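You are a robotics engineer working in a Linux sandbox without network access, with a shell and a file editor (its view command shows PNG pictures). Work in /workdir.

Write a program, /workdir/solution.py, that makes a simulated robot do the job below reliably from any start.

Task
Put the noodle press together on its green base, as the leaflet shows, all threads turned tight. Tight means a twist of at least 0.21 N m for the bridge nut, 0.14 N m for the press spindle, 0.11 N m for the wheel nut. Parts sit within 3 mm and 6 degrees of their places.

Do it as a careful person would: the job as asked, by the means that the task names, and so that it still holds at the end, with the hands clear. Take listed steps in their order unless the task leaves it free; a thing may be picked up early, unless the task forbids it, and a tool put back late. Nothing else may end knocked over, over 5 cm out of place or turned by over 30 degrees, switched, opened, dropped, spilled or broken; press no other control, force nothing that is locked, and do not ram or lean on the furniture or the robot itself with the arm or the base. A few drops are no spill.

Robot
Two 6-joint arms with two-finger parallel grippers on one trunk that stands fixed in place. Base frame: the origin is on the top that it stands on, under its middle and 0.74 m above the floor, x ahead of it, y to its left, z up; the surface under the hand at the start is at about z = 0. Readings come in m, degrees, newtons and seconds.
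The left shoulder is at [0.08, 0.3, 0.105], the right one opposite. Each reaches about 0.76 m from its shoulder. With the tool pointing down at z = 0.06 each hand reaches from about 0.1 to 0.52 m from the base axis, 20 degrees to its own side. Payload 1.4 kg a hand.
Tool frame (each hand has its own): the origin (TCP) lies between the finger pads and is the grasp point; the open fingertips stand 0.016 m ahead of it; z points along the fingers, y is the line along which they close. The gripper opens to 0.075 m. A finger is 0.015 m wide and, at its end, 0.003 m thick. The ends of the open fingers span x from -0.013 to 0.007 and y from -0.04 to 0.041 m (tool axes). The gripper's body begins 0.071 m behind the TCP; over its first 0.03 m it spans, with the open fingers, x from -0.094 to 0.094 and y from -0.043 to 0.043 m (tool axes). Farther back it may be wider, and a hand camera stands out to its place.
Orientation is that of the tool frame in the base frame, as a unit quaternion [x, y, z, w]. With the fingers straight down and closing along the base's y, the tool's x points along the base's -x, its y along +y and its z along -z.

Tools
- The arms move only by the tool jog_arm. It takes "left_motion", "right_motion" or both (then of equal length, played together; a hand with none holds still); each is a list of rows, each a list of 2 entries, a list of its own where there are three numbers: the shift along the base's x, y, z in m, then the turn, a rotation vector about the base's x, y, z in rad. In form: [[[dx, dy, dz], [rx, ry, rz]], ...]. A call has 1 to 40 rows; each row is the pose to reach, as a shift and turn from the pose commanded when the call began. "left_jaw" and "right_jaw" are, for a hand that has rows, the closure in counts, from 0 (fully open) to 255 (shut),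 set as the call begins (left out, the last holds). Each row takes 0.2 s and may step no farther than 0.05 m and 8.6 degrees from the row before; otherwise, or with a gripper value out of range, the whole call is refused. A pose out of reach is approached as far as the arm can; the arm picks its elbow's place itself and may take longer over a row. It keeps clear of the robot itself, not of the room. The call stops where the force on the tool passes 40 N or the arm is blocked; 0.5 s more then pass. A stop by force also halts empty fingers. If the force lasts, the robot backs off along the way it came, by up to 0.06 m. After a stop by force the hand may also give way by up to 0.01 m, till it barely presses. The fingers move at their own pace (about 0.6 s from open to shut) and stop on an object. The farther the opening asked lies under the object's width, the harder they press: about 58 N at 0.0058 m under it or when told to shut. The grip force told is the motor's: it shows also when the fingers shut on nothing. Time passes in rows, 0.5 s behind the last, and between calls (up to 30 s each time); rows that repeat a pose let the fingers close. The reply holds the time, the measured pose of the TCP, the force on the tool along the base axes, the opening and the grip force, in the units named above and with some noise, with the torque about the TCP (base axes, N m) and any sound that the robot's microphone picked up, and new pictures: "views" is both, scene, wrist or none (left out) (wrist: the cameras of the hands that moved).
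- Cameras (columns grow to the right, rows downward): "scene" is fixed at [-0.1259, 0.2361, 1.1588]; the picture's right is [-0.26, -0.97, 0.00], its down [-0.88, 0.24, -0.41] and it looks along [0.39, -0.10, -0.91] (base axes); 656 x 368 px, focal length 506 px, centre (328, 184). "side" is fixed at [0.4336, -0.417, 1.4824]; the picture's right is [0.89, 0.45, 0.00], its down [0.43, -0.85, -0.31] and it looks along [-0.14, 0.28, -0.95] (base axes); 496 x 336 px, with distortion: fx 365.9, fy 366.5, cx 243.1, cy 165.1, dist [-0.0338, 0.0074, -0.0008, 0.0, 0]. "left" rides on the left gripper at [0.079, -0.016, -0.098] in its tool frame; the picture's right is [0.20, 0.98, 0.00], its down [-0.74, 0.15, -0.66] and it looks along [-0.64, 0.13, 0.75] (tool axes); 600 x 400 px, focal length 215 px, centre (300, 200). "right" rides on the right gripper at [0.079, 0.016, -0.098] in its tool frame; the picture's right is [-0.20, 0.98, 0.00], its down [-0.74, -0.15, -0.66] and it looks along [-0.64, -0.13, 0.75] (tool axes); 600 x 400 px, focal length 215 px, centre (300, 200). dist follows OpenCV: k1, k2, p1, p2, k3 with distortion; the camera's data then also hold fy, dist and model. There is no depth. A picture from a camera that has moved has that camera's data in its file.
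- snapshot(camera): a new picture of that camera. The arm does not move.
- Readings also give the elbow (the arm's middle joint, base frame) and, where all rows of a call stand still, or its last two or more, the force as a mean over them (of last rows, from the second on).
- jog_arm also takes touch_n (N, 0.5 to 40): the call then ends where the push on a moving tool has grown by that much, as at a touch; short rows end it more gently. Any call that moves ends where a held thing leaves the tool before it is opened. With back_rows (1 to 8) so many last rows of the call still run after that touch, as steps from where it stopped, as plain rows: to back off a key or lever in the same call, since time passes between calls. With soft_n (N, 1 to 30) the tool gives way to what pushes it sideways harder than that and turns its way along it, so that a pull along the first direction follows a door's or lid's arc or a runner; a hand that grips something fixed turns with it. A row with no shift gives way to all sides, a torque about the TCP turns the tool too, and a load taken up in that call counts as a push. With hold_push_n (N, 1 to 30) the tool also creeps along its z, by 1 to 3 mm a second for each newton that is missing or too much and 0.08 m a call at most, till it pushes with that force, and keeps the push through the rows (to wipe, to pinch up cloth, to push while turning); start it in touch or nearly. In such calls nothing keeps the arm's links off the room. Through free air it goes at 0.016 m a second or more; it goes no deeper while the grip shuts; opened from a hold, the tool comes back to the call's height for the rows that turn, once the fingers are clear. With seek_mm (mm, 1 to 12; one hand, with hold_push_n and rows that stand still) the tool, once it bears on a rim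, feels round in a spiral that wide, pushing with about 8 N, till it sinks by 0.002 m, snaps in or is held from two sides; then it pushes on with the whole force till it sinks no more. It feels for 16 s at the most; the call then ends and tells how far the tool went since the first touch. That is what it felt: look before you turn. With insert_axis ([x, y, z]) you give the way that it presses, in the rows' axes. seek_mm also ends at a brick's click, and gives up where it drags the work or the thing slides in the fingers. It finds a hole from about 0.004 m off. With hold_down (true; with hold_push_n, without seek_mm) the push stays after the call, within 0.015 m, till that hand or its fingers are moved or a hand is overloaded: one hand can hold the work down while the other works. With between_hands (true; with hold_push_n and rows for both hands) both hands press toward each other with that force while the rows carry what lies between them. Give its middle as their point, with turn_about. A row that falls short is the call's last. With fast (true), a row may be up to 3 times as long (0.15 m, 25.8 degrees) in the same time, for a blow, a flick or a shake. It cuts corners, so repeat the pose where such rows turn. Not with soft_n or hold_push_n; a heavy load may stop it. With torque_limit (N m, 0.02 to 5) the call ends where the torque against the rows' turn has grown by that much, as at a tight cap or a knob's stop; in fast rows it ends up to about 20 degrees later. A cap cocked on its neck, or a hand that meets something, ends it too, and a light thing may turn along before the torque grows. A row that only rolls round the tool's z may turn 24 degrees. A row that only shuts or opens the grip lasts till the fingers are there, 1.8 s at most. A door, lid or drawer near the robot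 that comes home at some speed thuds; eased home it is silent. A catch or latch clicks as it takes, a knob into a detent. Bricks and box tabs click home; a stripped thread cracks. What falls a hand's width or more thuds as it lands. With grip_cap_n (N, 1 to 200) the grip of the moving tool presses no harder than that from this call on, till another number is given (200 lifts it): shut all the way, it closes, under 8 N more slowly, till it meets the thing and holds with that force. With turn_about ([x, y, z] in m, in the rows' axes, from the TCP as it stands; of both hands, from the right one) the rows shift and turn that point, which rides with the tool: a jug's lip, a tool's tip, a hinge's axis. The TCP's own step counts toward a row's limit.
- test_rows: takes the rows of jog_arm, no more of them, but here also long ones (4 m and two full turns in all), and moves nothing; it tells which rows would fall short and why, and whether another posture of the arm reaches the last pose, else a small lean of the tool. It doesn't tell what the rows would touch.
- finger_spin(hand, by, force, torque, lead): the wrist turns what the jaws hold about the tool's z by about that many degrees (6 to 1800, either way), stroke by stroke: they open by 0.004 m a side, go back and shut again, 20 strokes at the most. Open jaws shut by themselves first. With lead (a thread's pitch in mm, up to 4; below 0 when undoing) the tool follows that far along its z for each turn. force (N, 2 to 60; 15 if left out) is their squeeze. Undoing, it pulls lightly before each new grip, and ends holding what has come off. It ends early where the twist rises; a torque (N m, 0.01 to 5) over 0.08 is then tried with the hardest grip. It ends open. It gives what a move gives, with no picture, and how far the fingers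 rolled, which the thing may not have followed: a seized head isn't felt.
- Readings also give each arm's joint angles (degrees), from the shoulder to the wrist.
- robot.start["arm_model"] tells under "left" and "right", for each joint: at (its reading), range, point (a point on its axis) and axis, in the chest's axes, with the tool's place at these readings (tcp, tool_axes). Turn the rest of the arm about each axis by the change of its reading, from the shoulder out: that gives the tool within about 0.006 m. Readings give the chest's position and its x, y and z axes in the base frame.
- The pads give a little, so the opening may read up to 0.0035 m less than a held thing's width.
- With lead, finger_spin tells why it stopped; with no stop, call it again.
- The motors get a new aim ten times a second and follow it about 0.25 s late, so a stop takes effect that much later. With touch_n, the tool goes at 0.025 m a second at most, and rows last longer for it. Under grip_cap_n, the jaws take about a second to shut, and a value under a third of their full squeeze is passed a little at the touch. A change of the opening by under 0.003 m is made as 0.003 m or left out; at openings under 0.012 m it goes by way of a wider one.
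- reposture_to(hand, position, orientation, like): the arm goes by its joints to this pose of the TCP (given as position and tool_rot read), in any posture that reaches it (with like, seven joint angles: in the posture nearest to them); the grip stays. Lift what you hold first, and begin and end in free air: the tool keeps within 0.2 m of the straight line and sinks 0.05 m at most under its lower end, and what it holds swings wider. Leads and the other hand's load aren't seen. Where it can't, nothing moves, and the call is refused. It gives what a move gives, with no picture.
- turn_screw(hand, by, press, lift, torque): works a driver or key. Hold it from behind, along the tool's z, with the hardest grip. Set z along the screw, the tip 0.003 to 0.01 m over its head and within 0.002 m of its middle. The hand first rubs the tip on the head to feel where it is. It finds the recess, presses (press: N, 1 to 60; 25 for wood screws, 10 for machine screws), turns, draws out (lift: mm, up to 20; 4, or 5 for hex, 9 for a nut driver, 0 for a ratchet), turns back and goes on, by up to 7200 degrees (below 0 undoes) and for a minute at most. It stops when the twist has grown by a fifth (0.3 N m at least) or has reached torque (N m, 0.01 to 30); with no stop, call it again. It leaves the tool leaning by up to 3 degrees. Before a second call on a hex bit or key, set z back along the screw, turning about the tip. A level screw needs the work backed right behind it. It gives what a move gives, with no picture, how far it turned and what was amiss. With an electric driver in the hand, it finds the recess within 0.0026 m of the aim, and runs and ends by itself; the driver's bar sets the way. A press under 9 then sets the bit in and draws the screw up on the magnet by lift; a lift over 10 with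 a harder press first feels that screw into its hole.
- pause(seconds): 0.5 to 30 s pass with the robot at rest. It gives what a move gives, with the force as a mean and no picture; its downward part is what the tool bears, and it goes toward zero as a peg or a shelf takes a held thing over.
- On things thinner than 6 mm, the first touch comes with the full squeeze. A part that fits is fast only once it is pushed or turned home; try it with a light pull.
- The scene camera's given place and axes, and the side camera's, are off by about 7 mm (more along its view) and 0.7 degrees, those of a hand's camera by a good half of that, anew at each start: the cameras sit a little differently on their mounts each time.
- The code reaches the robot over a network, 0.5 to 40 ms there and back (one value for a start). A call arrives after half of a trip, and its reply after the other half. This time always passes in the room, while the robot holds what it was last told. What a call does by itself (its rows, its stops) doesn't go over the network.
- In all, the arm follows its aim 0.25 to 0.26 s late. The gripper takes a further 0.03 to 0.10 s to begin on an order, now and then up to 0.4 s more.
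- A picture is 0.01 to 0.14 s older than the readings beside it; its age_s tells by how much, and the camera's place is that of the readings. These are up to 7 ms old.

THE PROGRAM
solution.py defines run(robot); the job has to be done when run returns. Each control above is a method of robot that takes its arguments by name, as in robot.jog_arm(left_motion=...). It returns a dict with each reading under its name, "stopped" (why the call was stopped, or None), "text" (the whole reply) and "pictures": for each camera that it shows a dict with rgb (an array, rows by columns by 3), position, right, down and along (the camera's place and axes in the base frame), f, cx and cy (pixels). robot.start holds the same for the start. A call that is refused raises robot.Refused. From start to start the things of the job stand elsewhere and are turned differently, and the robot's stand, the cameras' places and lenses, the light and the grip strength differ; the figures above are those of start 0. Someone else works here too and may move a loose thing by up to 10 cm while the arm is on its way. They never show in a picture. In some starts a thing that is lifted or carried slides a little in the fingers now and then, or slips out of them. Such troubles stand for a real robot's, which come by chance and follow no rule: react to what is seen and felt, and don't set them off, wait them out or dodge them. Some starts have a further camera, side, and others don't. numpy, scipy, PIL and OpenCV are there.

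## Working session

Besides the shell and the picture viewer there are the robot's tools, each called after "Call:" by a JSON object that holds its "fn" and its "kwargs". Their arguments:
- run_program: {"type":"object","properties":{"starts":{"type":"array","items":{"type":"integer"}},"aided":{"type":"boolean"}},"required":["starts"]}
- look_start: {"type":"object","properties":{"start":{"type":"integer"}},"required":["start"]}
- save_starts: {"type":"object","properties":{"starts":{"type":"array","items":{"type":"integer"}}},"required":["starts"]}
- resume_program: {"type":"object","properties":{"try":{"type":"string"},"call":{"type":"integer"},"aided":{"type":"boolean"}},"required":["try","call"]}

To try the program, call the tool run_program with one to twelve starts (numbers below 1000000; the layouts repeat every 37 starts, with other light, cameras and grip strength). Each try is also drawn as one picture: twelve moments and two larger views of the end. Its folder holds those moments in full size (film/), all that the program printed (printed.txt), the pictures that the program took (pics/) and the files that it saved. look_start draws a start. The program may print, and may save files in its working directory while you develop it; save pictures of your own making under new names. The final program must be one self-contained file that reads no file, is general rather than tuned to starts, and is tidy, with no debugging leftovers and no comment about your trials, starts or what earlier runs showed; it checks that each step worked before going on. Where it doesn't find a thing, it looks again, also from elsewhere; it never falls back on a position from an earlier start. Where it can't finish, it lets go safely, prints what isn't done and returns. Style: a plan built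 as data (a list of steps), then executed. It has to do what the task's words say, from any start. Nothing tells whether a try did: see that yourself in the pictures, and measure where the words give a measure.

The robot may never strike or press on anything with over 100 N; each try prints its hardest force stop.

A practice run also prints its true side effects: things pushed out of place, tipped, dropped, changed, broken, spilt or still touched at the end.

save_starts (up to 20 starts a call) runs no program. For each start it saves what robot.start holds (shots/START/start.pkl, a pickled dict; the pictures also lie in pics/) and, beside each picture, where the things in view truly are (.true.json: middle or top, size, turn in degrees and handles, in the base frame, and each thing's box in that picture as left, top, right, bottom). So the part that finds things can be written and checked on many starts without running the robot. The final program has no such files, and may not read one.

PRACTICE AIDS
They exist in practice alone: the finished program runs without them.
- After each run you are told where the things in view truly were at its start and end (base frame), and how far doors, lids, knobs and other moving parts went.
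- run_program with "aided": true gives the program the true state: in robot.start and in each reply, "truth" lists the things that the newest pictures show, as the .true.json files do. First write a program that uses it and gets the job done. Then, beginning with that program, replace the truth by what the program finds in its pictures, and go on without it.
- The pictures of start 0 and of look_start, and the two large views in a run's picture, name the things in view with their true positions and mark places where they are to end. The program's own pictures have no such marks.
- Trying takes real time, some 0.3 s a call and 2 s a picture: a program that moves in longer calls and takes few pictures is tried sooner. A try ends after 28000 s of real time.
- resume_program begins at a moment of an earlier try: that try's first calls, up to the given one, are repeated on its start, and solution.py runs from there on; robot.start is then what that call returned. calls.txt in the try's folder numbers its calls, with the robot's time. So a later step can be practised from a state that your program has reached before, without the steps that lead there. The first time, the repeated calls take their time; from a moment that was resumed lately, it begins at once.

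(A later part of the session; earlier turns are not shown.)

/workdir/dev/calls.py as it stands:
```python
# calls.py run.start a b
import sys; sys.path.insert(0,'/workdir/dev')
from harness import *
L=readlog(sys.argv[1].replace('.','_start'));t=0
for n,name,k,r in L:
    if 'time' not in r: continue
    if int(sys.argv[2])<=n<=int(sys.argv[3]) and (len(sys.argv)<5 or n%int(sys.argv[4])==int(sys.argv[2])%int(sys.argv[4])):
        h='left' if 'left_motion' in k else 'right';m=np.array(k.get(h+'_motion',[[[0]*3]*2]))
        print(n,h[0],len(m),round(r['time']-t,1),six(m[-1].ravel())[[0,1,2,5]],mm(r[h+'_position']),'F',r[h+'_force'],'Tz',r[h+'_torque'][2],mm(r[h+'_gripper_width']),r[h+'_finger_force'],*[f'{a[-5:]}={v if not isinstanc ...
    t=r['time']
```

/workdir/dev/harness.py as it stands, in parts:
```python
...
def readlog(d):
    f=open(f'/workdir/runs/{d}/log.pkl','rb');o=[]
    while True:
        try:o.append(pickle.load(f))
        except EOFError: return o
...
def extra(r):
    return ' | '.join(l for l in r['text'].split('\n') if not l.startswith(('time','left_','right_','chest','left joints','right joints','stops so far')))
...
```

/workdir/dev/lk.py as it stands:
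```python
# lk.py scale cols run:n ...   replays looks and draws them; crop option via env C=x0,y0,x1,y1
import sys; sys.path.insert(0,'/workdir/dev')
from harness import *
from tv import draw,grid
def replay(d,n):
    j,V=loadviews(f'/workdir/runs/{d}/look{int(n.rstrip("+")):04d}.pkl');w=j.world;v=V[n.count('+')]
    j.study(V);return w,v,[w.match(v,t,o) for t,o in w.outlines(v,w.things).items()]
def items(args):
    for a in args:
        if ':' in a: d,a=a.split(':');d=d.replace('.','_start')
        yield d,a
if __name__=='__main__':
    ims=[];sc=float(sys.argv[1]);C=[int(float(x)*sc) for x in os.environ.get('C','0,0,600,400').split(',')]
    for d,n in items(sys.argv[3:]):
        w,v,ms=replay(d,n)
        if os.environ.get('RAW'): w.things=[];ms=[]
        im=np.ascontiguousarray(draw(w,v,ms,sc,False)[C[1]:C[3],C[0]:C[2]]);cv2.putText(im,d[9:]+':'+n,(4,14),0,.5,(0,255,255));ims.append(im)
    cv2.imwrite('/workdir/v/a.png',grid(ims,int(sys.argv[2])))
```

```bash
cd /workdir; cat > dev/sum.sh <<'E'
#!/bin/bash
# sum.sh run [pattern]
for d in /workdir/runs/$1_start*; do echo "== ${d##*/}"; grep -E "${2:-TROUBLE|TIGHT|OTHERS|FIND|FOUND|END|Error|FEEL|BASE|TOW|ALT}" $d/notes.txt | uniq | cut -c1-${W:-110} | sed 's/  */ /g' | tr '\n' ';' | sed 's/STEP/\nSTEP/g'; echo; done
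E
chmod +x dev/sum.sh; W=62 dev/sum.sh 028 "STEP|TROUBLE|FOUND|END|Error|TOW|choose|TAKEN"
```

```text
== 028_start10

STEP 16 wheel nut;38 choose right 42 ;TROUBLE it slipped out of the fingers;53 FOUND [ 0.276 -0.305 0.008] [ 0. -0. 1.] [];54 choose right 42 ;71 FOUND [ 0.355 -0.281 0.012] [-0.48 0.88 0. ] [];71 TOW left [ 0.359 -0.288] [ 0.331 -0.304];96 FOUND [ 0.35 -0.286 0.012] [-0.45 0.9 0. ] [];96 choose right -90 [ 0.31 -0.36];122 choose right -42 [ 0.22 -0.16];151 choose right 42 ;TAKEN;
STEP 8 thrust pad;180 choose right 30 ;237 FOUND [ 0.326 -0.555 0.009] [-0. -0. 1.] [([0.327, -0.55;237 choose right 30 ;TAKEN;
STEP 9 tall pillar;263 choose right 45 ;322 FOUND [ 0.458 -0.18 0.05 ] [ 0. -0. 1.] [([0.459, -0.18;322 choose right 45 ;TAKEN;
STEP 6 dough barrel;351 choose right 30 ;369 FOUND [ 0.486 -0.2 0.025] [-1. -0. 0.04] [([0.486,;369 choose right -90 [ 0.56 -0.37];397 choose right 48 [ 0.46 -0.24];428 choose right 30 ;TAKEN;
STEP 7 wooden plunger;457 choose right 35 ;477 FOUND [ 0.549 -0.098 0.02 ] [ 0.73 0.68 -0. ] [([0.549,;477 TOW left [ 0.52 -0.125] [ 0.493 -0.096];497 FOUND [ 0.5 -0.052 0.02 ] [0.8 0.61 0. ] [([0.5, -0.0;497 choose right 124 [ 0.24 -0.21];528 choose right 58 [ 0.26 -0.2 ];557 choose right 35 ;TAKEN;
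STEP 12 bridge nut;582 choose right 46 ;TROUBLE it slipped out of the fingers;598 FOUND [ 0.448 -0.329 0.01 ] [ 0. -0. -1.] [];598 TOW right [ 0.448 -0.329] [ 0.474 -0.314];616 FOUND [ 0.462 -0.32 0.01 ] [ 0. 0. -1.] [];616 choose right -132 [ 0.26 -0.37];TROUBLE it slipped out of the fingers;TROUBLE it is nowhere to be seen;
STEP 2 short pillar;747 choose left 61 ;TROUBLE what was found is something else;TROUBLE it is nowhere to be seen;TROUBLE what was found is something else;TROUBLE it is nowhere to be seen;TROUBLE what was found is something else;END;
== 028_start11

STEP 2 short pillar;37 choose left 61 ;56 FOUND [0.48 0.031 0.012] [ 0.82 -0.57 0. ] [([0.48, 0.03;56 TOW left [0.458 0.047] [0.476 0.073];73 FOUND [0.494 0.048 0.012] [ 0.81 -0.58 0. ] [([0.494, 0.0;73 choose left 124 [0.38 0.25];97 choose left 58 [0.38 0.24];123 choose left 61 ;TAKEN;
STEP 16 wheel nut;149 choose left 46 ;167 FOUND [ 0.509 -0.079 0.012] [-0.98 -0.19 0. ] [];167 TOW left [ 0.516 -0.078] [ 0.51 -0.046];192 FOUND [ 0.506 -0.058 0.012] [-0.98 -0.2 0. ] [];192 choose left -90 [0.5 0.01];216 choose left 124 [0.5 0.05];244 choose left 124 [0.5 0.09];269 choose right -42 [ 0.26 -0.2 ];297 choose left 46 ;TAKEN;
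STEP 8 thrust pad;323 choose right 30 ;341 FOUND [ 0.54 -0.139 0.009] [ 0. -0. 1.] [];341 choose right 40 ;TAKEN;
STEP 9 tall pillar;368 choose right 55 ;384 FOUND [ 0.396 -0.238 0.05 ] [0. 0. 1.] [];384 choose right 55 ;TAKEN;
STEP 6 dough barrel;410 choose right 30 ;427 FOUND [ 0.305 -0.151 0.026] [ 0.79 -0.61 0.02] [];427 TOW left [ 0.281 -0.133] [ 0.252 -0.17 ];450 FOUND [ 0.295 -0.164 0.025] [ 0.79 -0.61 0.03] [];450 choose right 58 [ 0.42 -0.2 ];477 choose right 30 ;TAKEN;
STEP 7 wooden plunger;508 choose right 35 ;529 FOUND [ 0.206 -0.471 0.02 ] [ 0.46 -0.89 -0. ] [];530 TOW right [ 0.188 -0.436] [ 0.153 -0.454];548 FOUND [ 0.2 -0.474 0.02 ] [ 0.46 -0.89 -0. ] [];549 choose right 90 [ 0.18 -0.52];578 choose right 58 [ 0.38 -0.28];603 choose right 35 ;TAKEN;
STEP 12 bridge nut;632 choose left 42 ;651 FOUND [ 0.308 -0.238 0.014] [-0.99 0.11 0. ] [];652 choose right -90 [ 0.31 -0.24];681 choose right -42 [ 0.3 -0.2];706 choose left 42 ;TAKEN;END;
== 028_start12

STEP 12 bridge nut;38 choose left 42 ;57 FOUND [0.2 0.075 0.01 ] [-0. 0. 1.] [([0.285, -0.027, 0;58 choose left 42 ;TAKEN;
STEP 2 short pillar;82 choose left 61 ;102 FOUND [0.488 0.221 0.012] [ 0.08 -1. 0. ] [([0.488, 0.;102 TOW left [0.486 0.248] [0.517 0.251];123 FOUND [0.514 0.222 0.012] [ 0.07 -1. 0. ] [([0.514, 0.;123 choose left -90 [0.5 0.25];150 choose left 58 [0.34 0.04];181 choose left 61 ;TAKEN;
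STEP 16 wheel nut;209 choose left 46 ;228 FOUND [ 0.429 -0.126 0.008] [-0. -0. 1.] [];228 choose left 46 ;TAKEN;
STEP 8 thrust pad;259 choose left 30 ;276 FOUND [0.175 0.238 0.009] [-0. 0. 1.] [([0.174, 0.238, 0;277 choose left 30 ;TAKEN;
STEP 9 tall pillar;306 choose left 45 ;323 FOUND [ 0.417 -0.002 0.012] [ 0.54 -0.84 0. ] [([0.437,;323 TOW left [0.39 0.04] [0.417 0.057];346 FOUND [0.439 0.008 0.012] [ 0.43 -0.9 -0. ] [([0.437, 0.;346 choose left 124 [ 0.28 -0.08];369 choose right 58 [ 0.26 -0.08];395 choose left 45 ;TAKEN;
STEP 6 dough barrel;427 choose left 15 ;444 FOUND [0.264 0.29 0.03 ] [-0. 0. 1.] [([0.263, 0.291, 0;445 choose left 30 ;TAKEN;
STEP 7 wooden plunger;475 choose left 60 ;534 FOUND [ 0.706 -0.007 0.02 ] [ 0.85 -0.53 -0. ] [([0.704,;TROUBLE neither hand can take it;END;
== 028_start13

STEP 7 wooden plunger;37 choose right 35 ;TROUBLE it is nowhere to be seen;
STEP 12 bridge nut;250 choose right 46 ;269 FOUND [ 0.355 -0.464 0.01 ] [-0. 0. 1.] [([0.352, -0.46;269 choose right 42 ;TAKEN;
STEP 2 short pillar;295 choose right 61 ;311 FOUND [ 0.215 -0.053 0.012] [ 0.78 0.62 -0. ] [([0.215,;311 TOW left [ 0.194 -0.07 ] [ 0.174 -0.045];333 FOUND [ 0.2 -0.03 0.012] [0.76 0.65 0. ] [([0.2, -0.0;333 choose left -42 [0.22 0.04];359 choose right 61 ;TAKEN;
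STEP 16 wheel nut;386 choose right 42 ;404 FOUND [ 0.575 -0.275 0.008] [-0. 0. 1.] [];404 choose right 42 ;TAKEN;
STEP 8 thrust pad;429 choose left 40 ;TROUBLE the fingers didn't get it;445 choose left 40 ;TROUBLE the fingers didn't get it;460 choose left 40 ;479 FOUND [ 0.131 -0.162 0.009] [0. 0. 1.] [];481 choose left 40 ;TAKEN;
STEP 9 tall pillar;510 choose right 45 ;567 FOUND [ 0.386 -0.293 0.012] [0.91 0.42 0. ] [];567 choose right 124 [ 0.24 -0.4 ];595 choose right 58 [ 0.34 -0.32];622 choose right 45 ;TAKEN;
STEP 6 dough barrel;655 choose left 30 ;674 FOUND [ 0.16 -0.137 0.026] [-1. -0.08 0.05] [];676 TOW left [ 0.19 -0.134] [ 0.194 -0.182];736 FOUND [ 0.164 -0.169 0.026] [-0.99 -0.14 0.05] [];738 choose right -42 [ 0.14 -0.08];768 choose right 30 ;TAKEN;END;
```

```bash
cd /workdir/dev; export OMP_NUM_THREADS=1; awk '$1>=616 && $1<=650 || $1>=747 && $1<=790 || /^TROUBLE/' ../runs/028_start10/notes.txt | cut -c1-140 | head -48; python calls.py 028.13 434 442
```

```text
TROUBLE it slipped out of the fingers
TROUBLE it slipped out of the fingers
616 look r sup 0.76 base -1.00 [ 0.2  0.3  0.  -0.  -0.   1. ] 
616 FOUND [ 0.462 -0.32   0.01 ] [ 0.  0. -1.] []
616 choose right -132 [ 0.26 -0.37]
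619 look r sup -1.00 base 0.78 [ 0.9  2.   0.   0.  -0.  -0. ] 
621 look r sup -1.00 base 0.49 [-0. -0. -0. -0.  0.  0.] 
625 look r sup 0.91 base 0.81 [ 0.3 -0.1  0.8  0.3 -0.3  0. ] 
625 STATE picked 26.0 t=1148
626 !! heard: thud | stopped in row 17 (right hand): the held thing left the tool; the commanded pose is now the measured one
TROUBLE it slipped out of the fingers
626 FIND
626 STATE find t=1152
628 look r sup -1.00 base 0.83 [-0. -0. -0. -0. -0. -0.] 
632 look l sup -1.00 base 0.85 [-0. -0.  0.  0.  0.  0.] 
TROUBLE it is nowhere to be seen
TROUBLE it is nowhere to be seen
TROUBLE it is nowhere to be seen
747 choose left 61 
750 look l sup 0.91 base -1.00 [-0.2 -0.4  0.1 -0.1  0.1  0. ] 
752 look l sup 1.00 base 0.65 [ 0.1  0.4 -0.3  0.   0.  -0. ]  OTHERS [('press spindle', [0.2, -6.3])]
760 look l sup 0.96 base 0.72 [-0.6  1.   0.3 -0.5 -0.3  0.7] 
760 STATE picked 22.9 t=1465
762 !! heard: thud
762 DROPPED from [0.46 0.02 0.16]
762 FIND
762 STATE find t=1468
764 look l sup -1.00 base 0.75 [-0. -0.  0.  0. -0. -0.]  OTHERS [('wooden block', [42.3, 29.6])]
767 look r sup -1.00 base 0.76 [-0. -0. -0. -0.  0.  0.] 
TROUBLE what was found is something else
TROUBLE it is nowhere to be seen
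TROUBLE what was found is something else
TROUBLE it is nowhere to be seen
TROUBLE what was found is something else
434 l 5 1.5 [ -5.1  -2.3 -37.6  -0.5] [ 128.4 -206.7   68.3] F [0.6, 0.2, 0.4] Tz 0.01 34.7 0.1 left hand out of reach, approached as far as the arm can: row 4 (row 4: the arm 
435 l 1 0.7 [0. 0. 0. 0.] [ 128.4 -206.7   68.2] F [0.2, 0.2, 0.8] Tz 0.03 34.7 0.0 views=wrist 
436 l 4 0.9 [ -0.   -0.3 -25.1  -0. ] [ 128.4 -206.7   68.1] F [-0.1, -0.5, 0.0] Tz -0.01 34.7 0.0 left hand out of reach, approached as far as the arm can: row 1 (row 1: the arm 
437 l 4 0.7 [  0.   -0.3 -24.9  -0. ] [ 128.3 -206.7   68.1] F [0.5, 0.0, 1.2] Tz -0.03 34.7 0.1 left hand out of reach, approached as far as the arm can: row 1 (row 1: the arm 
438 l 4 0.7 [  0.1  -0.2 -24.8  -0. ] [ 128.3 -206.7   68.1] F [0.9, 0.4, 0.1] Tz 0.0 34.7 0.0 left hand out of reach, approached as far as the arm can: row 1 (row 1: the arm 
439 l 4 0.8 [  0.2  -0.2 -24.8  -0. ] [ 128.3 -206.6   68. ] F [-1.0, -0.4, 1.0] Tz 0.0 34.7 0.0 left hand out of reach, approached as far as the arm can: row 1 (row 1: the arm 
440 l 4 0.7 [  0.2  -0.2 -24.8  -0. ] [ 128.3 -206.6   68. ] F [1.2, -0.2, 0.3] Tz 0.02 34.7 0.1 left hand out of reach, approached as far as the arm can: row 1 (row 1: the arm 
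441 l 1 0.7 [0. 0. 0. 0.] [ 128.3 -206.6   67.9] F [0.3, -0.4, 0.0] Tz -0.02 34.7 0.0 
442 l 1 0.8 [0. 0. 0. 0.] [ 128.2 -206.6   67.9] F [0.4, -0.1, 0.6] Tz -0.01 34.7 0.2 t_jaw=139 
```

```bash
cd /workdir/dev; export OMP_NUM_THREADS=1; python lk.py 0.8 3 028.10:616 619 621 625 628 632 764 767 $(ls ../runs/028_start10/look0[78]*.pkl | sed 's/.*look0//;s/.pkl//' | awk '$1>770' | head -1) 2>&1 | tail -1; python - <<'E'
from harness import *
for n,name,k,r in readlog('028_start13'):
    if n in(429,434): print(name,extra(r)[:420])
E
```

```text
test_rows every row is in reach
jog_arm left hand out of reach, approached as far as the arm can: row 4 (row 4: the arm would meet the robot's body; short by 0.006 m and 0.0 degrees)
```

View /workdir/v/a.png

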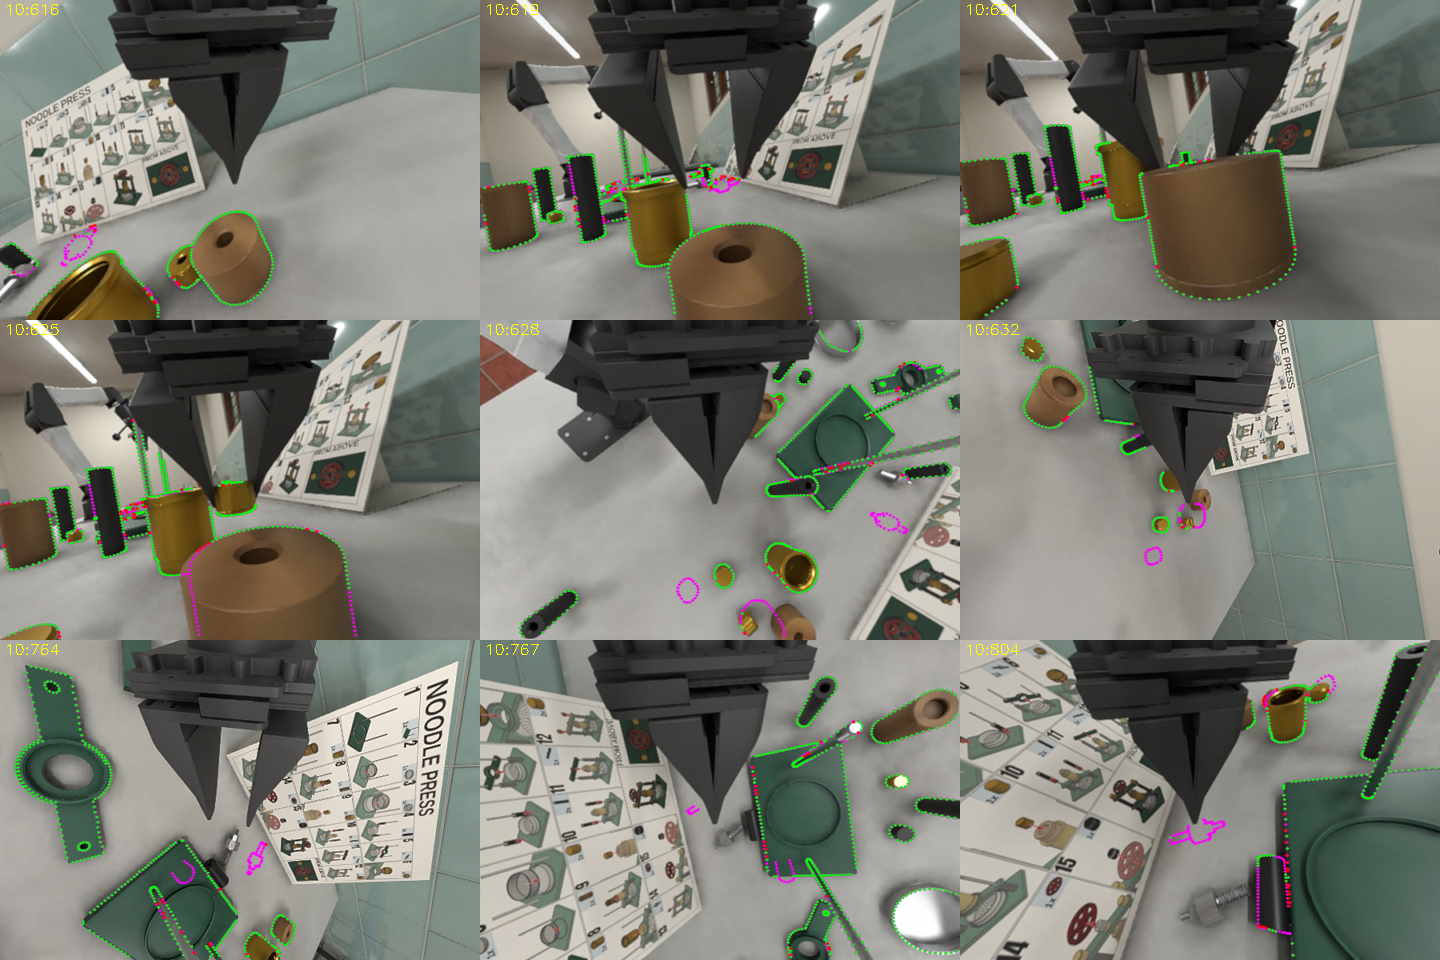

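```bash
cd /workdir; ls; wc -l src/*; ls dev; ls runs | tail -12; cat dev/build.sh; cat dev/devsol.py
```

```text
cache
dev
pics
runs
shots
solution.py
src
src_018
src_024
src_027
start0
tab.py
v
    23 src/00_head.py
   153 src/10_geom.py
   224 src/20_shapes.py
   525 src/30_vision.py
   366 src/40_find.py
   266 src/50_motion.py
   321 src/60_plan.py
   148 src/65_berth.py
   470 src/70_job.py
  2496 total
__pycache__
build.sh
calls.py
col.py
crop.py
devsol.py
dims.py
dims2.py
dims3.py
dims4.py
dims5.py
e1.py
ed.py
ex.py
exp.py
fallen.py
fing.pkl
fing0.py
fing1.py
goal.py
harness.py
kin.py
kin0.py
lag.py
layouts.py
layouts2.py
lib.py
lk.py
mont.py
ov0.py
pics.py
plans.py
poses.pkl
refind.py
sum.sh
survey_opt.py
surveys.py
t1.py
t10.py
t11.py
t12.py
t13.py
t14.py
t15.py
t2.py
t20.py
t21.py
t22.py
t23.py
t3.py
t4.py
t5.py
t6.py
t7.py
t8.py
t9.py
tv.py
twist.py
util.py
wall.py
why.py
ws.py
zoom.py
zoom2.py
025_start2
025_start4
026_start6
026_start7
026_start8
026_start9
027_start42
027_start64
028_start10
028_start11
028_start12
028_start13
#!/bin/bash
cd /workdir; cat src/[0-9]*.py > dev/lib.py
import sys; sys.path.insert(0,'/workdir/dev')
from exp import *
run = whole
```

```bash
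cd /workdir; cat src/70_job*
```

```text
# ---------------------------------------------------------------- the job

# A part goes to x on the base, in or on another part.  Heights (mm) are those of its foot: where it
# begins to engage and where it ends.  It goes the last millimetres (turn) only by turning, and a
# thread must then bear the torque (N m).
Step = namedtuple("Step", "kind x on entry seat turn torque", defaults=[0, 0])
PLAN = [
    Step("drip pan", 0, "base", 22, 18),
    Step("noodle sieve", 0, "drip pan", 35, 21),
    Step("short pillar", ROD_X, "base", 211, 18),
    Step("short pillar", -ROD_X, "base", 211, 18),
    Step("barrel yoke", 0, "base", 211, 73),
    Step("noodle die", 0, "barrel yoke", 89, 83),
    Step("dough barrel", 0, "noodle die", 97, 86),
    Step("wooden plunger", 0, "dough barrel", 146, 86),
    Step("thrust pad", 0, "wooden plunger", 165, 158),
    Step("tall pillar", ROD_X, "base", 211, 83),
    Step("tall pillar", -ROD_X, "base", 211, 83),
    Step("press bridge", 0, "base", 211, 183),
    Step("bridge nut", ROD_X, "base", 211, 197, 7.3, 0.21),
    Step("bridge nut", -ROD_X, "base", 211, 197, 7.3, 0.21),
    Step("press spindle", 0, "press bridge", 207, 176, 9.5, 0.14),
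    Step("hand wheel", 0, "press spindle", 247, 225, 9),
    Step("wheel nut", 0, "press spindle", 247, 237, 5.5, 0.11),
]
OUTLOOKS = np.array([[-12, -15, 87, 80, -8, -72], [-2, -22, 99, 78, -33, -99], [54, -2, 88, 77, -53, -106],
                     [89, -20, 108, 81, -64, -104], [58, -18, 94, 81, 21, 72], [1, -24, 104, 81, 42, 104]]) * DEG
ATTEMPTS = 10
SURVEY = [*OUTLOOKS[:4], PARK, *OUTLOOKS[4:], PARK]


class Job:
    def __init__(self, robot):
        self.robot, self.world = robot, World()
        self.mishaps = Trouble, robot.Refused, ValueError, cv2.error
        self.world.note(robot.start)
        self.arms = {hand: Arm(robot, self.world, hand) for hand in SIDE}
        self.views, self.wanted = [], None
        self.ruled_out, self.failed_grips, self.spent_spots = [], [], []

    # ------------------------------------------------------------ seeing

    def rise(self, arm):
        """Lifts the tool straight up, leaning it outward as much as the wrist needs."""
        start = arm.pose
        tilts = np.arange(0, 60, 2)[:, None] * DEG * np.r_[0, 0, 0, np.sin(arm.q[0]), -np.cos(arm.q[0]), 0]
        path = [arm.q]
        for height in np.arange(0.015, 0.28 - start[2, 3], 0.015):
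            q = arm.joints(shift(z=height) @ nudged(start, tilts))
            path.append(q[np.minimum(joint_leeway(q), 3 * DEG).argmax()])
        if len(path) > 1:
            arm.follow(paced(arm.hand, np.array(path), 0.5))

    def pictures(self, *arms):
        """New views from the cameras of these arms."""
        reply = self.robot.jog_arm(views="wrist", **{arm.hand + "_motion": [[[0, 0, 0], [0, 0, 0]]] for arm in arms})
        self.world.note(reply)
        return [self.world.view(arm.hand, reply["pictures"][arm.hand]) for arm in arms]

    def overviews(self):
        return [self.world.view(camera, self.robot.snapshot(camera=camera)["pictures"][camera])
                for camera in self.robot.start["pictures"] if camera not in SIDE]

    def gather(self):
        """Adds views of the whole table to the kept ones."""
        for hand, postures in (("left", [PARK]), ("right", SURVEY), ("left", SURVEY)):
            for q in postures:
                self.arms[hand].travel(mirrored(hand, q))
                if q is not PARK:
                    self.world.kept += self.pictures(self.arms[hand])
        self.world.kept += self.overviews()

    def survey(self):
        world = self.world
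        world.kept = [world.view(camera, picture) for camera, picture in self.robot.start["pictures"].items()]
        for arm in self.arms.values():
            self.rise(arm)
        self.gather()
        map_table(world, world.kept)
        if missing(world, "base"):
            raise Trouble("the base is nowhere to be seen")
        find_leaflet(world, world.kept, world.the("base"))
        world.add("wall", backward(world.pose(world.the("base"))), spread_of(1, 1))
        for kind in STOCK:
            while missing(world, kind):
                world.lose(world.add(kind, np.eye(4), spread_of(1, 1)))
                locate(world, world.kept, world.things[-1], ANYWHERE, least_support(kind))
        self.check_headings(world.kept, world.present)
        world.kept = []

    def look(self, *arms):
        """Fits the world to new pictures from these arms; gives each seen thing's support."""
        self.views = self.pictures(*arms)
        supports = self.study(self.views)
        built = [support for thing, support in supports.items() if thing.fitted or thing.kind == "base"]
        if built and np.median(built) < 0.25 and follow_base(self.world, self.views, self.overviews()) > 0.008:
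            raise Trouble("the base has shifted")
        return supports

    def study(self, views):
        world = self.world
        for thing in world.present:
            if thing.holder:
                world.loosen(thing, spread_of([0.4, 0.1, 0.4], 0.5), np.zeros(3))
            else:
                world.loosen(thing, resting_spread(thing.kind, thing.anchor, 0.3, 0.1))
        supports, changed = world.supports(world.fit(views)), False
        for thing, support in supports.items():
            if thing.holder:
                changed |= self.follow_slide(views, thing, support)
            elif support < 0.3 and not thing.fitted and thing.kind != "base" and (paints_of(thing.kind) or thing is self.wanted):
                thing.lost = True
                changed |= locate(world, views, thing, NEARBY, least_support(thing.kind) + 0.1)
                thing.lost = False
        changed |= self.check_headings(views, [thing for thing in supports if supports[thing] > 0.3])
        return world.supports(world.fit(views)) if changed else supports

    def follow_slide(self, views, thing, support):
        """Tries whether the views show a held thing slid or tipped in the fingers."""
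        if support > (0.9 if len(views) > 1 else 0.6):
            return False
        world, large = self.world, bounding_ball(thing.kind)[1] > 0.025
        down, above = -world.tool(thing.holder)[2, :3], height_of(thing.kind) - inverse(world.local(thing))[2, 3]
        slides = [(drop, 0) for drop in np.arange(0, max(above, MM), 0.007)]
        if support < 0.75:
            slides += product((0, 0.007), (0, -10, 10) if large else [0])
        poses = [shift(*down * drop) @ turn(1, angle * DEG) @ world.local(thing) for drop, angle in dict.fromkeys(slides)]
        return world.try_poses(views, thing, poses, spread_of([2.5, 1, 2.5], [2, 4, 2] if large else [1, 2, 1]), support + 0.06)

    def check_headings(self, views, things):
        """Settles what outlines leave in doubt: how the spokes lie, and which end of the spindle is which."""
        world, changed = self.world, False
        for thing in things:
            if thing.kind == "hand wheel" and not thing.holder:
                align_spokes(world, views, thing)
            if thing.kind in LYING and not (thing.holder or thing.fitted):
                pose = world.pose(thing)
                if min(length((world.camera_at(view)[0] - pose)[:3, 3]) for view in views) < 0.25 or len(views) > 2:
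                    poses = [pose, end_for_end(thing.kind, pose)]
                    changed = world.try_poses(views, thing, poses, resting_spread(thing.kind, pose, 2, 4), 0.3)
        return changed

    def find_on_base(self, step, thing):
        """Looks from two sides whether a lost thing is in its place, or stuck on the way there."""
        world, seat = self.world, self.seat_pose(step)
        for arm in sorted(self.arms.values(), key=lambda arm: length((arm.pose - seat)[:3, 3])):
            arm.travel(viewpoint(world, arm.space(), middle_of(thing.kind, seat), 0.22, 40 * DEG))
        self.look(*self.arms.values())
        poses = list(seat @ shift(z=np.linspace(step.turn, step.entry - step.seat, 3) * MM))
        for piece in SHAPES[thing.kind]:
            if piece.colour == "hole":
                poses += list(poses[0] @ shift(piece.x) @ turn(2, np.array([8, -8, 16, -16]) * DEG) @ shift(-piece.x))
        if world.try_poses(self.views, thing, [seat, *poses], spread_of(4, 4), 0.6):
            thing.lost = False
            thing.fitted = self.sits(thing, seat, step.turn * MM * bool(step.torque))

    def sits(self, thing, seat, leeway=0.0):
        """Whether the thing is seen on its seat, or up to so far above it."""
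        pose = inverse(seat) @ self.world.pose(thing)
        off = pose[:3, 3] - np.clip(pose[2, 3], 0, leeway) * UP
        return not thing.lost and length(off) < 0.0035 and pose[2, 2] > np.cos(6 * DEG)

    def look_at(self, arm, point, distance, elevation, across=None):
        """Adds a view of a point on the table to the kept ones."""
        self.park(self.arms[OTHER[arm.hand]])
        arm.travel(viewpoint(self.world, arm.space(), point, distance, elevation * DEG, across))
        self.look(arm)
        self.world.kept += self.views

    def nearest_arms(self, point):
        return sorted(self.arms.values(), key=lambda arm: length(arm_root(arm.hand) - point))

    def find(self, thing):
        """Seeks a lost thing: from over its last place with either hand, then all over the table."""
        world = self.world
        last = middle_of(thing.kind, world.pose(thing)) * [1, 1, 0]
        try:
            for arm in self.nearest_arms(last):
                self.look_at(arm, last, 0.32, 65)
                reach = NEARBY * (2 if paints_of(thing.kind) else 1)
                if locate(world, world.kept, thing, reach, least_support(thing.kind) + 0.1, True, self.ruled_out):
                    break
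            else:
                self.gather()
                world.fit(world.kept[2:])
                if not locate(world, world.kept, thing, ANYWHERE, least_support(thing.kind), True, self.ruled_out):
                    self.ruled_out = []
                    raise Trouble("it is nowhere to be seen")
            world.kept = []
            if thing.kind in TUMBLING:
                self.inspect(thing)
        finally:
            world.kept = []

    def inspect(self, thing):
        """Looks closely at a found thing, from above and toward one end, to tell how it rests."""
        world, kind = self.world, thing.kind
        arm = self.nearest_arms(world.pose(thing)[:3, 3])[0]
        for distance, elevation in ((0.18, 70), (0.13 + height_of(kind) / 2, 35)):
            pose = world.pose(thing)
            self.look_at(arm, middle_of(kind, pose), distance, elevation, np.cross(UP, pose[:3, 2]))
            thing.lost = True
            locate(world, world.kept, thing, 0.06, 0.4, True, hunches=[pose])
        if thing.lost:
            self.ruled_out.append(middle_of(kind, world.pose(thing)))
            raise Trouble("what was found is something else")
        settle_attitude(world, world.kept, thing)

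    # ------------------------------------------------------------ taking and setting down

    def park(self, arm):
        if joint_travel(arm.q - mirrored(arm.hand, PARK)) > 0.03:
            arm.travel(mirrored(arm.hand, PARK))

    def untangle(self):
        """Makes room when an arm is hemmed in: each hand backs off to where it has most, and an empty one parks."""
        for arm in self.arms.values():
            with suppress(*self.mishaps):
                poses = shift(*0.02 * np.mgrid[-1:2, -1:2, 0:3].reshape(3, -1)) @ arm.pose
                q = arm.joints(poses)
                rooms = arm.space().room(q) + arm.space().room((q + arm.q) / 2)
                arm.glide(poses[np.argmax(rooms - (joint_leeway(q) < 0))], 0.3)
                if not arm.held:
                    self.park(arm)

    def allowed(self, hand, pose):
        """Whether a grip is worth trying: it hasn't failed, and the robot's own guard lets the tool there."""
        arm = self.arms[hand]
        if any(length(step_between(pose, failed) / spread_of(15, 20)) < 1 for failed in self.failed_grips):
            return False
        if min(length(pose[:2, 3] - arm_root(side)[:2]) for side in SIDE) > 0.27 and pose[0, 3] > 0.2:
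            return True
        self.park(self.arms[OTHER[hand]])
        rows = step_between(tool_pose(hand, arm.aim), tool_pose(hand, np.linspace(arm.aim, arm.joints(shift(z=-0.004) @ pose), 40)))
        return not re.search(r"40 \(row", self.robot.test_rows(**{hand + "_motion": rows.reshape(-1, 2, 3).tolist()})["text"])

    def approach(self, thing, transfer):
        """Puts the open fingers round the thing, checking on the way that it is there; tells whether they got there."""
        world, arm, hold = self.world, self.arms[transfer.hand], transfer.hold

        def above(height):
            pose = world.pose(thing) @ transfer.spin @ hold.pose
            return pose @ shift(z=-height) if transfer.towed else shift(z=height) @ pose

        planned, clear, arm.hold = above(0), above(hover(thing.kind)), hold
        self.park(self.arms[OTHER[arm.hand]])
        arm.stay(opening=hold.opening)
        arm.travel(arm.joints(clear))
        for height in (0.015, 0.0):
            if self.look(arm).get(thing, 1) < 0.3:
                self.ruled_out.append(middle_of(thing.kind, world.pose(thing)))
                world.lose(thing)
            if thing.lost or length(step_between(planned, above(0)) / spread_of(12, 12)) > 1:
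                arm.glide(clear)
                raise Trouble("it isn't where it was")
            arm.glide(above(height))
        return arm.settle(above(0), 1.2 * MM) < 0.004

    def pick(self, thing, transfer):
        world, arm, hold = self.world, self.arms[transfer.hand], transfer.hold
        reached = self.approach(thing, transfer)
        if reached:
            arm.stay(opening=0, grip_cap_n=200)
        taken_at, lift = arm.pose, shift(z=lift_for(world, thing))
        if reached and max(hold.width - 0.005, 0.3 * hold.width) < arm.opening < hold.width + 0.003:
            world.hand_over(thing, arm.hand, spread_of(0.1, 0.1))
            world.loosen(thing, spread_of([0.4, 3, 0.4], [2, 0.7, 2]), np.zeros(3))
            world.pinch(thing, carry(transfer.spin, hold.pinched))
            arm.held = thing
            arm.glide(lift @ taken_at, 0.4)
            if arm.read("force")[2] > -8 or (arm.pose - lift @ taken_at)[2, 3] > -0.025:
                arm.settle(lift @ taken_at, 0.012, 1)
                self.look(arm)
                return
        self.failed_grips.append(taken_at)
        arm.release()
        arm.glide(lift @ taken_at)
        self.look(arm)
        raise Trouble("the fingers didn't get it")

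    def tow(self, thing, transfer):
        """Drags the thing over the table, and looks where it has got to."""
        world, arm = self.world, self.arms[transfer.hand]
        way = shift(*(transfer.goal - world.pose(thing))[:2, 3])
        self.approach(thing, transfer)
        arm.stay(opening=0, grip_cap_n=30)
        arm.glide(way @ arm.pose, 0.25, push=0 if transfer.hold.width else 3, pressing=True)
        arm.release()
        arm.glide(arm.pose @ shift(z=-hover(thing.kind)))
        world.put(thing, transfer.goal, spread_of(1, 1))
        world.lose(thing)

    def watch(self, berth, elevation):
        """Sends the other hand to where its camera sees the berth's entry from the side."""
        world, arm, watcher = self.world, berth.arm, self.arms[OTHER[berth.arm.hand]]
        space, mouth = Space(world, watcher.hand, watcher.opening, other_q=berth.postures()), berth.seat()[:3, 3] + berth.entry * UP
        across = mouth - (arm.pose @ world.mount(arm.hand))[:3, 3]
        watcher.travel(viewpoint(world, space, mouth, 0.18, elevation, across))

    def bring(self, berth, elevation=20 * DEG):
        """Carries the held thing to just over its entry, and lines it up under both cameras."""
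        arm = berth.arm
        self.park(self.arms[OTHER[arm.hand]])
        arm.travel(arm.joints(berth.tool(berth.entry + 0.022)))
        self.watch(berth, elevation)
        for height in (0.01, 0.004):
            self.look(*self.arms.values())
            arm.glide(berth.tool(berth.entry + height))
        arm.settle(berth.tool(berth.entry + 0.003), 0.9 * MM)

    def let_go(self, berth, height=0.0, on=None):
        """Leaves the thing at this height over its seat; tells whether both cameras then show it there."""
        world, arm, thing = self.world, berth.arm, berth.thing
        left_at, seat = world.pose(thing), shift(z=height) @ berth.seat()
        aside = np.clip((left_at - seat)[:2, 3], -MM, MM) if on else (left_at - seat)[:2, 3]
        arm.release()
        thing.fitted = bool(on)
        world.put(thing, shift(*aside) @ seat @ turn(2, yaw_of(inverse(seat) @ left_at)),
                  spread_of([1, 1, 0.5], [0.3, 0.3, 1]) if on else resting_spread(thing.kind, seat, 2, 2), on)
        arm.glide(shift(z=0.02) @ arm.pose, 0.4)
        views = self.pictures(*self.arms.values())
        support = self.study(views).get(thing, 1)
        if support < 0.6 and not world.try_poses(views, thing, [left_at], spread_of(3, 4), max(support + 0.2, 0.55)) and support < 0.25:
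            world.lose(thing)
        arm.glide(shift(z=berth.entry - height + 0.008) @ arm.pose, 0.6)
        return self.sits(thing, shift(z=height) @ berth.seat())

    def set_down(self, arm, spot=None):
        """Puts the held thing on the table."""
        if spot is None:
            spot = Chooser(self.world, arm.held, self.spent_spots).spot_for(arm.hand, arm.hold)
        self.spent_spots.append(middle_of(arm.held.kind, spot))
        berth = Berth(arm, arm.held, spot.copy, hover(arm.held.kind) - 0.022, False)
        self.bring(berth, 30 * DEG)
        berth.sink(0, 0.5 * MM)
        self.let_go(berth)

    def lower(self, arm):
        """Puts the held thing straight down on whatever is under it."""
        start = arm.pose
        for _ in range(40):
            arm.nudge(np.r_[-0.01 * UP, 0, 0, 0])
            if arm.read("force")[2] > 5.5:
                break
        arm.release()
        arm.glide(start)

    # ------------------------------------------------------------ the steps

    def seat_pose(self, step):
        """A part's place: as near to its place on the base as the part that takes it allows."""
        seat = self.world.pose(self.world.the("base")) @ shift(step.x * MM, 0, step.seat * MM)
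        below = self.world.pose(self.world.the(step.on))
        aside = (below @ shift(step.x * MM, 0, step.entry * MM - below[2, 3]) - seat)[:2, 3]
        return shift(*unit(aside) * max(length(aside) - 0.5 * MM, 0)) @ seat

    def take(self, step, thing):
        """Gets the thing into a hand, held so that it can go to its place."""
        for _ in range(6):
            if thing.lost:
                self.find(thing)
            rise = (step.entry - step.seat) * MM + 0.025
            transfer = Chooser(self.world, thing, self.spent_spots).choose(self.seat_pose(step), rise, step.turn > 0, self.allowed)
            if transfer.towed:
                self.tow(thing, transfer)
                continue
            self.pick(thing, transfer)
            if transfer.goal is None:
                return
            self.set_down(self.arms[thing.holder], transfer.goal)
        raise Trouble("no grip suits its place")

    def fit(self, step, thing, attempt):
        """Puts the held thing in its place, or into the start of its thread."""
        arm = self.arms[thing.holder]
        berth = Berth(arm, thing, partial(self.seat_pose, step), (step.entry - step.seat) * MM, step.turn > 0)
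        self.bring(berth, (20, 40, 10)[attempt % 3] * DEG)
        height, look = step.turn * MM if step.torque else 0.0, partial(self.look, *self.arms.values())
        try:
            berth.insert(step.turn * MM, look)
            if step.turn and not step.torque:
                berth.key()
            look()
            if berth.heights.max() > height + 0.0035 or length(berth.offset[:2]) > 0.005:
                raise Trouble("it doesn't go in")
            if step.torque:
                berth.start_thread()
        except Trouble:
            if berth.withdraw() or not arm.held:
                raise
        thing.fitted = self.let_go(berth, height, self.world.the("base"))
        if not thing.fitted:
            raise Trouble("it doesn't sit in its place")

    def screw(self, step, thing):
        """Turns a thing that has caught its thread down till it is tight."""
        world, chooser = self.world, Chooser(self.world, thing)
        hand, hold = chooser.options[chooser.rate_goal(self.seat_pose(step), 0.035, True).argmax()]
        arm, seat = self.arms[hand], partial(self.seat_pose, step)
        arm.hold, height = hold, np.clip((world.pose(thing) - seat())[2, 3], MM, step.turn * MM)
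        berth = Berth(arm, thing, seat, 0.012, True)
        self.park(self.arms[OTHER[hand]])
        arm.stay(opening=hold.opening)
        arm.travel(arm.joints(berth.tool(height + 0.025)))
        self.watch(berth, 20 * DEG)
        self.look(*self.arms.values())
        arm.glide(berth.tool(height))
        arm.settle(berth.tool(height), 1.2 * MM)
        world.loosen(thing, spread_of([0, 0, step.turn / 2], 0))
        try:
            berth.tighten(height, step.torque)
        except Trouble:
            arm.release()
            arm.glide(shift(z=0.025) @ arm.pose)
            self.look(*self.arms.values())
            raise
        world.put(thing, seat(), spread_of(1, 1))
        if not self.let_go(berth, 0.0, world.the("base")):
            raise Trouble("it is tight short of its place")

    def do(self, step):
        """Carries a step out; after a mishap it goes on from whatever state that left."""
        spare = [thing for thing in self.world.things if thing.kind == step.kind and not thing.fitted]
        thing = min(spare, key=lambda thing: (thing.lost, length((self.world.pose(thing) - self.seat_pose(step))[:2, 3])))
        self.wanted, regrip = thing, False
        self.ruled_out, self.failed_grips, self.spent_spots = [], [], []
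        for attempt in range(ATTEMPTS):
            held_before = bool(thing.holder)
            try:
                if thing.holder and regrip:
                    self.set_down(self.arms[thing.holder])
                if thing.lost and length((self.world.pose(thing) - self.seat_pose(step))[:2, 3]) < 0.08:
                    self.find_on_base(step, thing)
                if not (thing.fitted or thing.holder):
                    self.take(step, thing)
                if not thing.fitted:
                    self.fit(step, thing, attempt)
                if step.torque:
                    self.screw(step, thing)
                return
            except self.mishaps as trouble:
                print(f"{step.kind}: {trouble}")
                regrip = isinstance(trouble, BadGrip) or (held_before and not regrip)
                if isinstance(trouble, NoWay):
                    self.untangle()
        raise Trouble(f"the {step.kind} could not be fitted")

    def leave(self):
        """Sets down what is still held, and clears the hands off the work."""
        for arm in sorted(self.arms.values(), key=lambda arm: not arm.held):
            for put_away in (self.set_down, self.set_down, self.lower):
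                with suppress(*self.mishaps):
                    if arm.held:
                        put_away(arm)
            with suppress(*self.mishaps):
                self.park(arm)


def run(robot):
    job, steps = Job(robot), list(PLAN)
    try:
        job.survey()
        while steps:
            job.do(steps[0])
            steps.pop(0)
    except job.mishaps as trouble:
        print(f"Stopped: {trouble}.  Not done: {', '.join(step.kind for step in steps)}.")
    job.leave()
```

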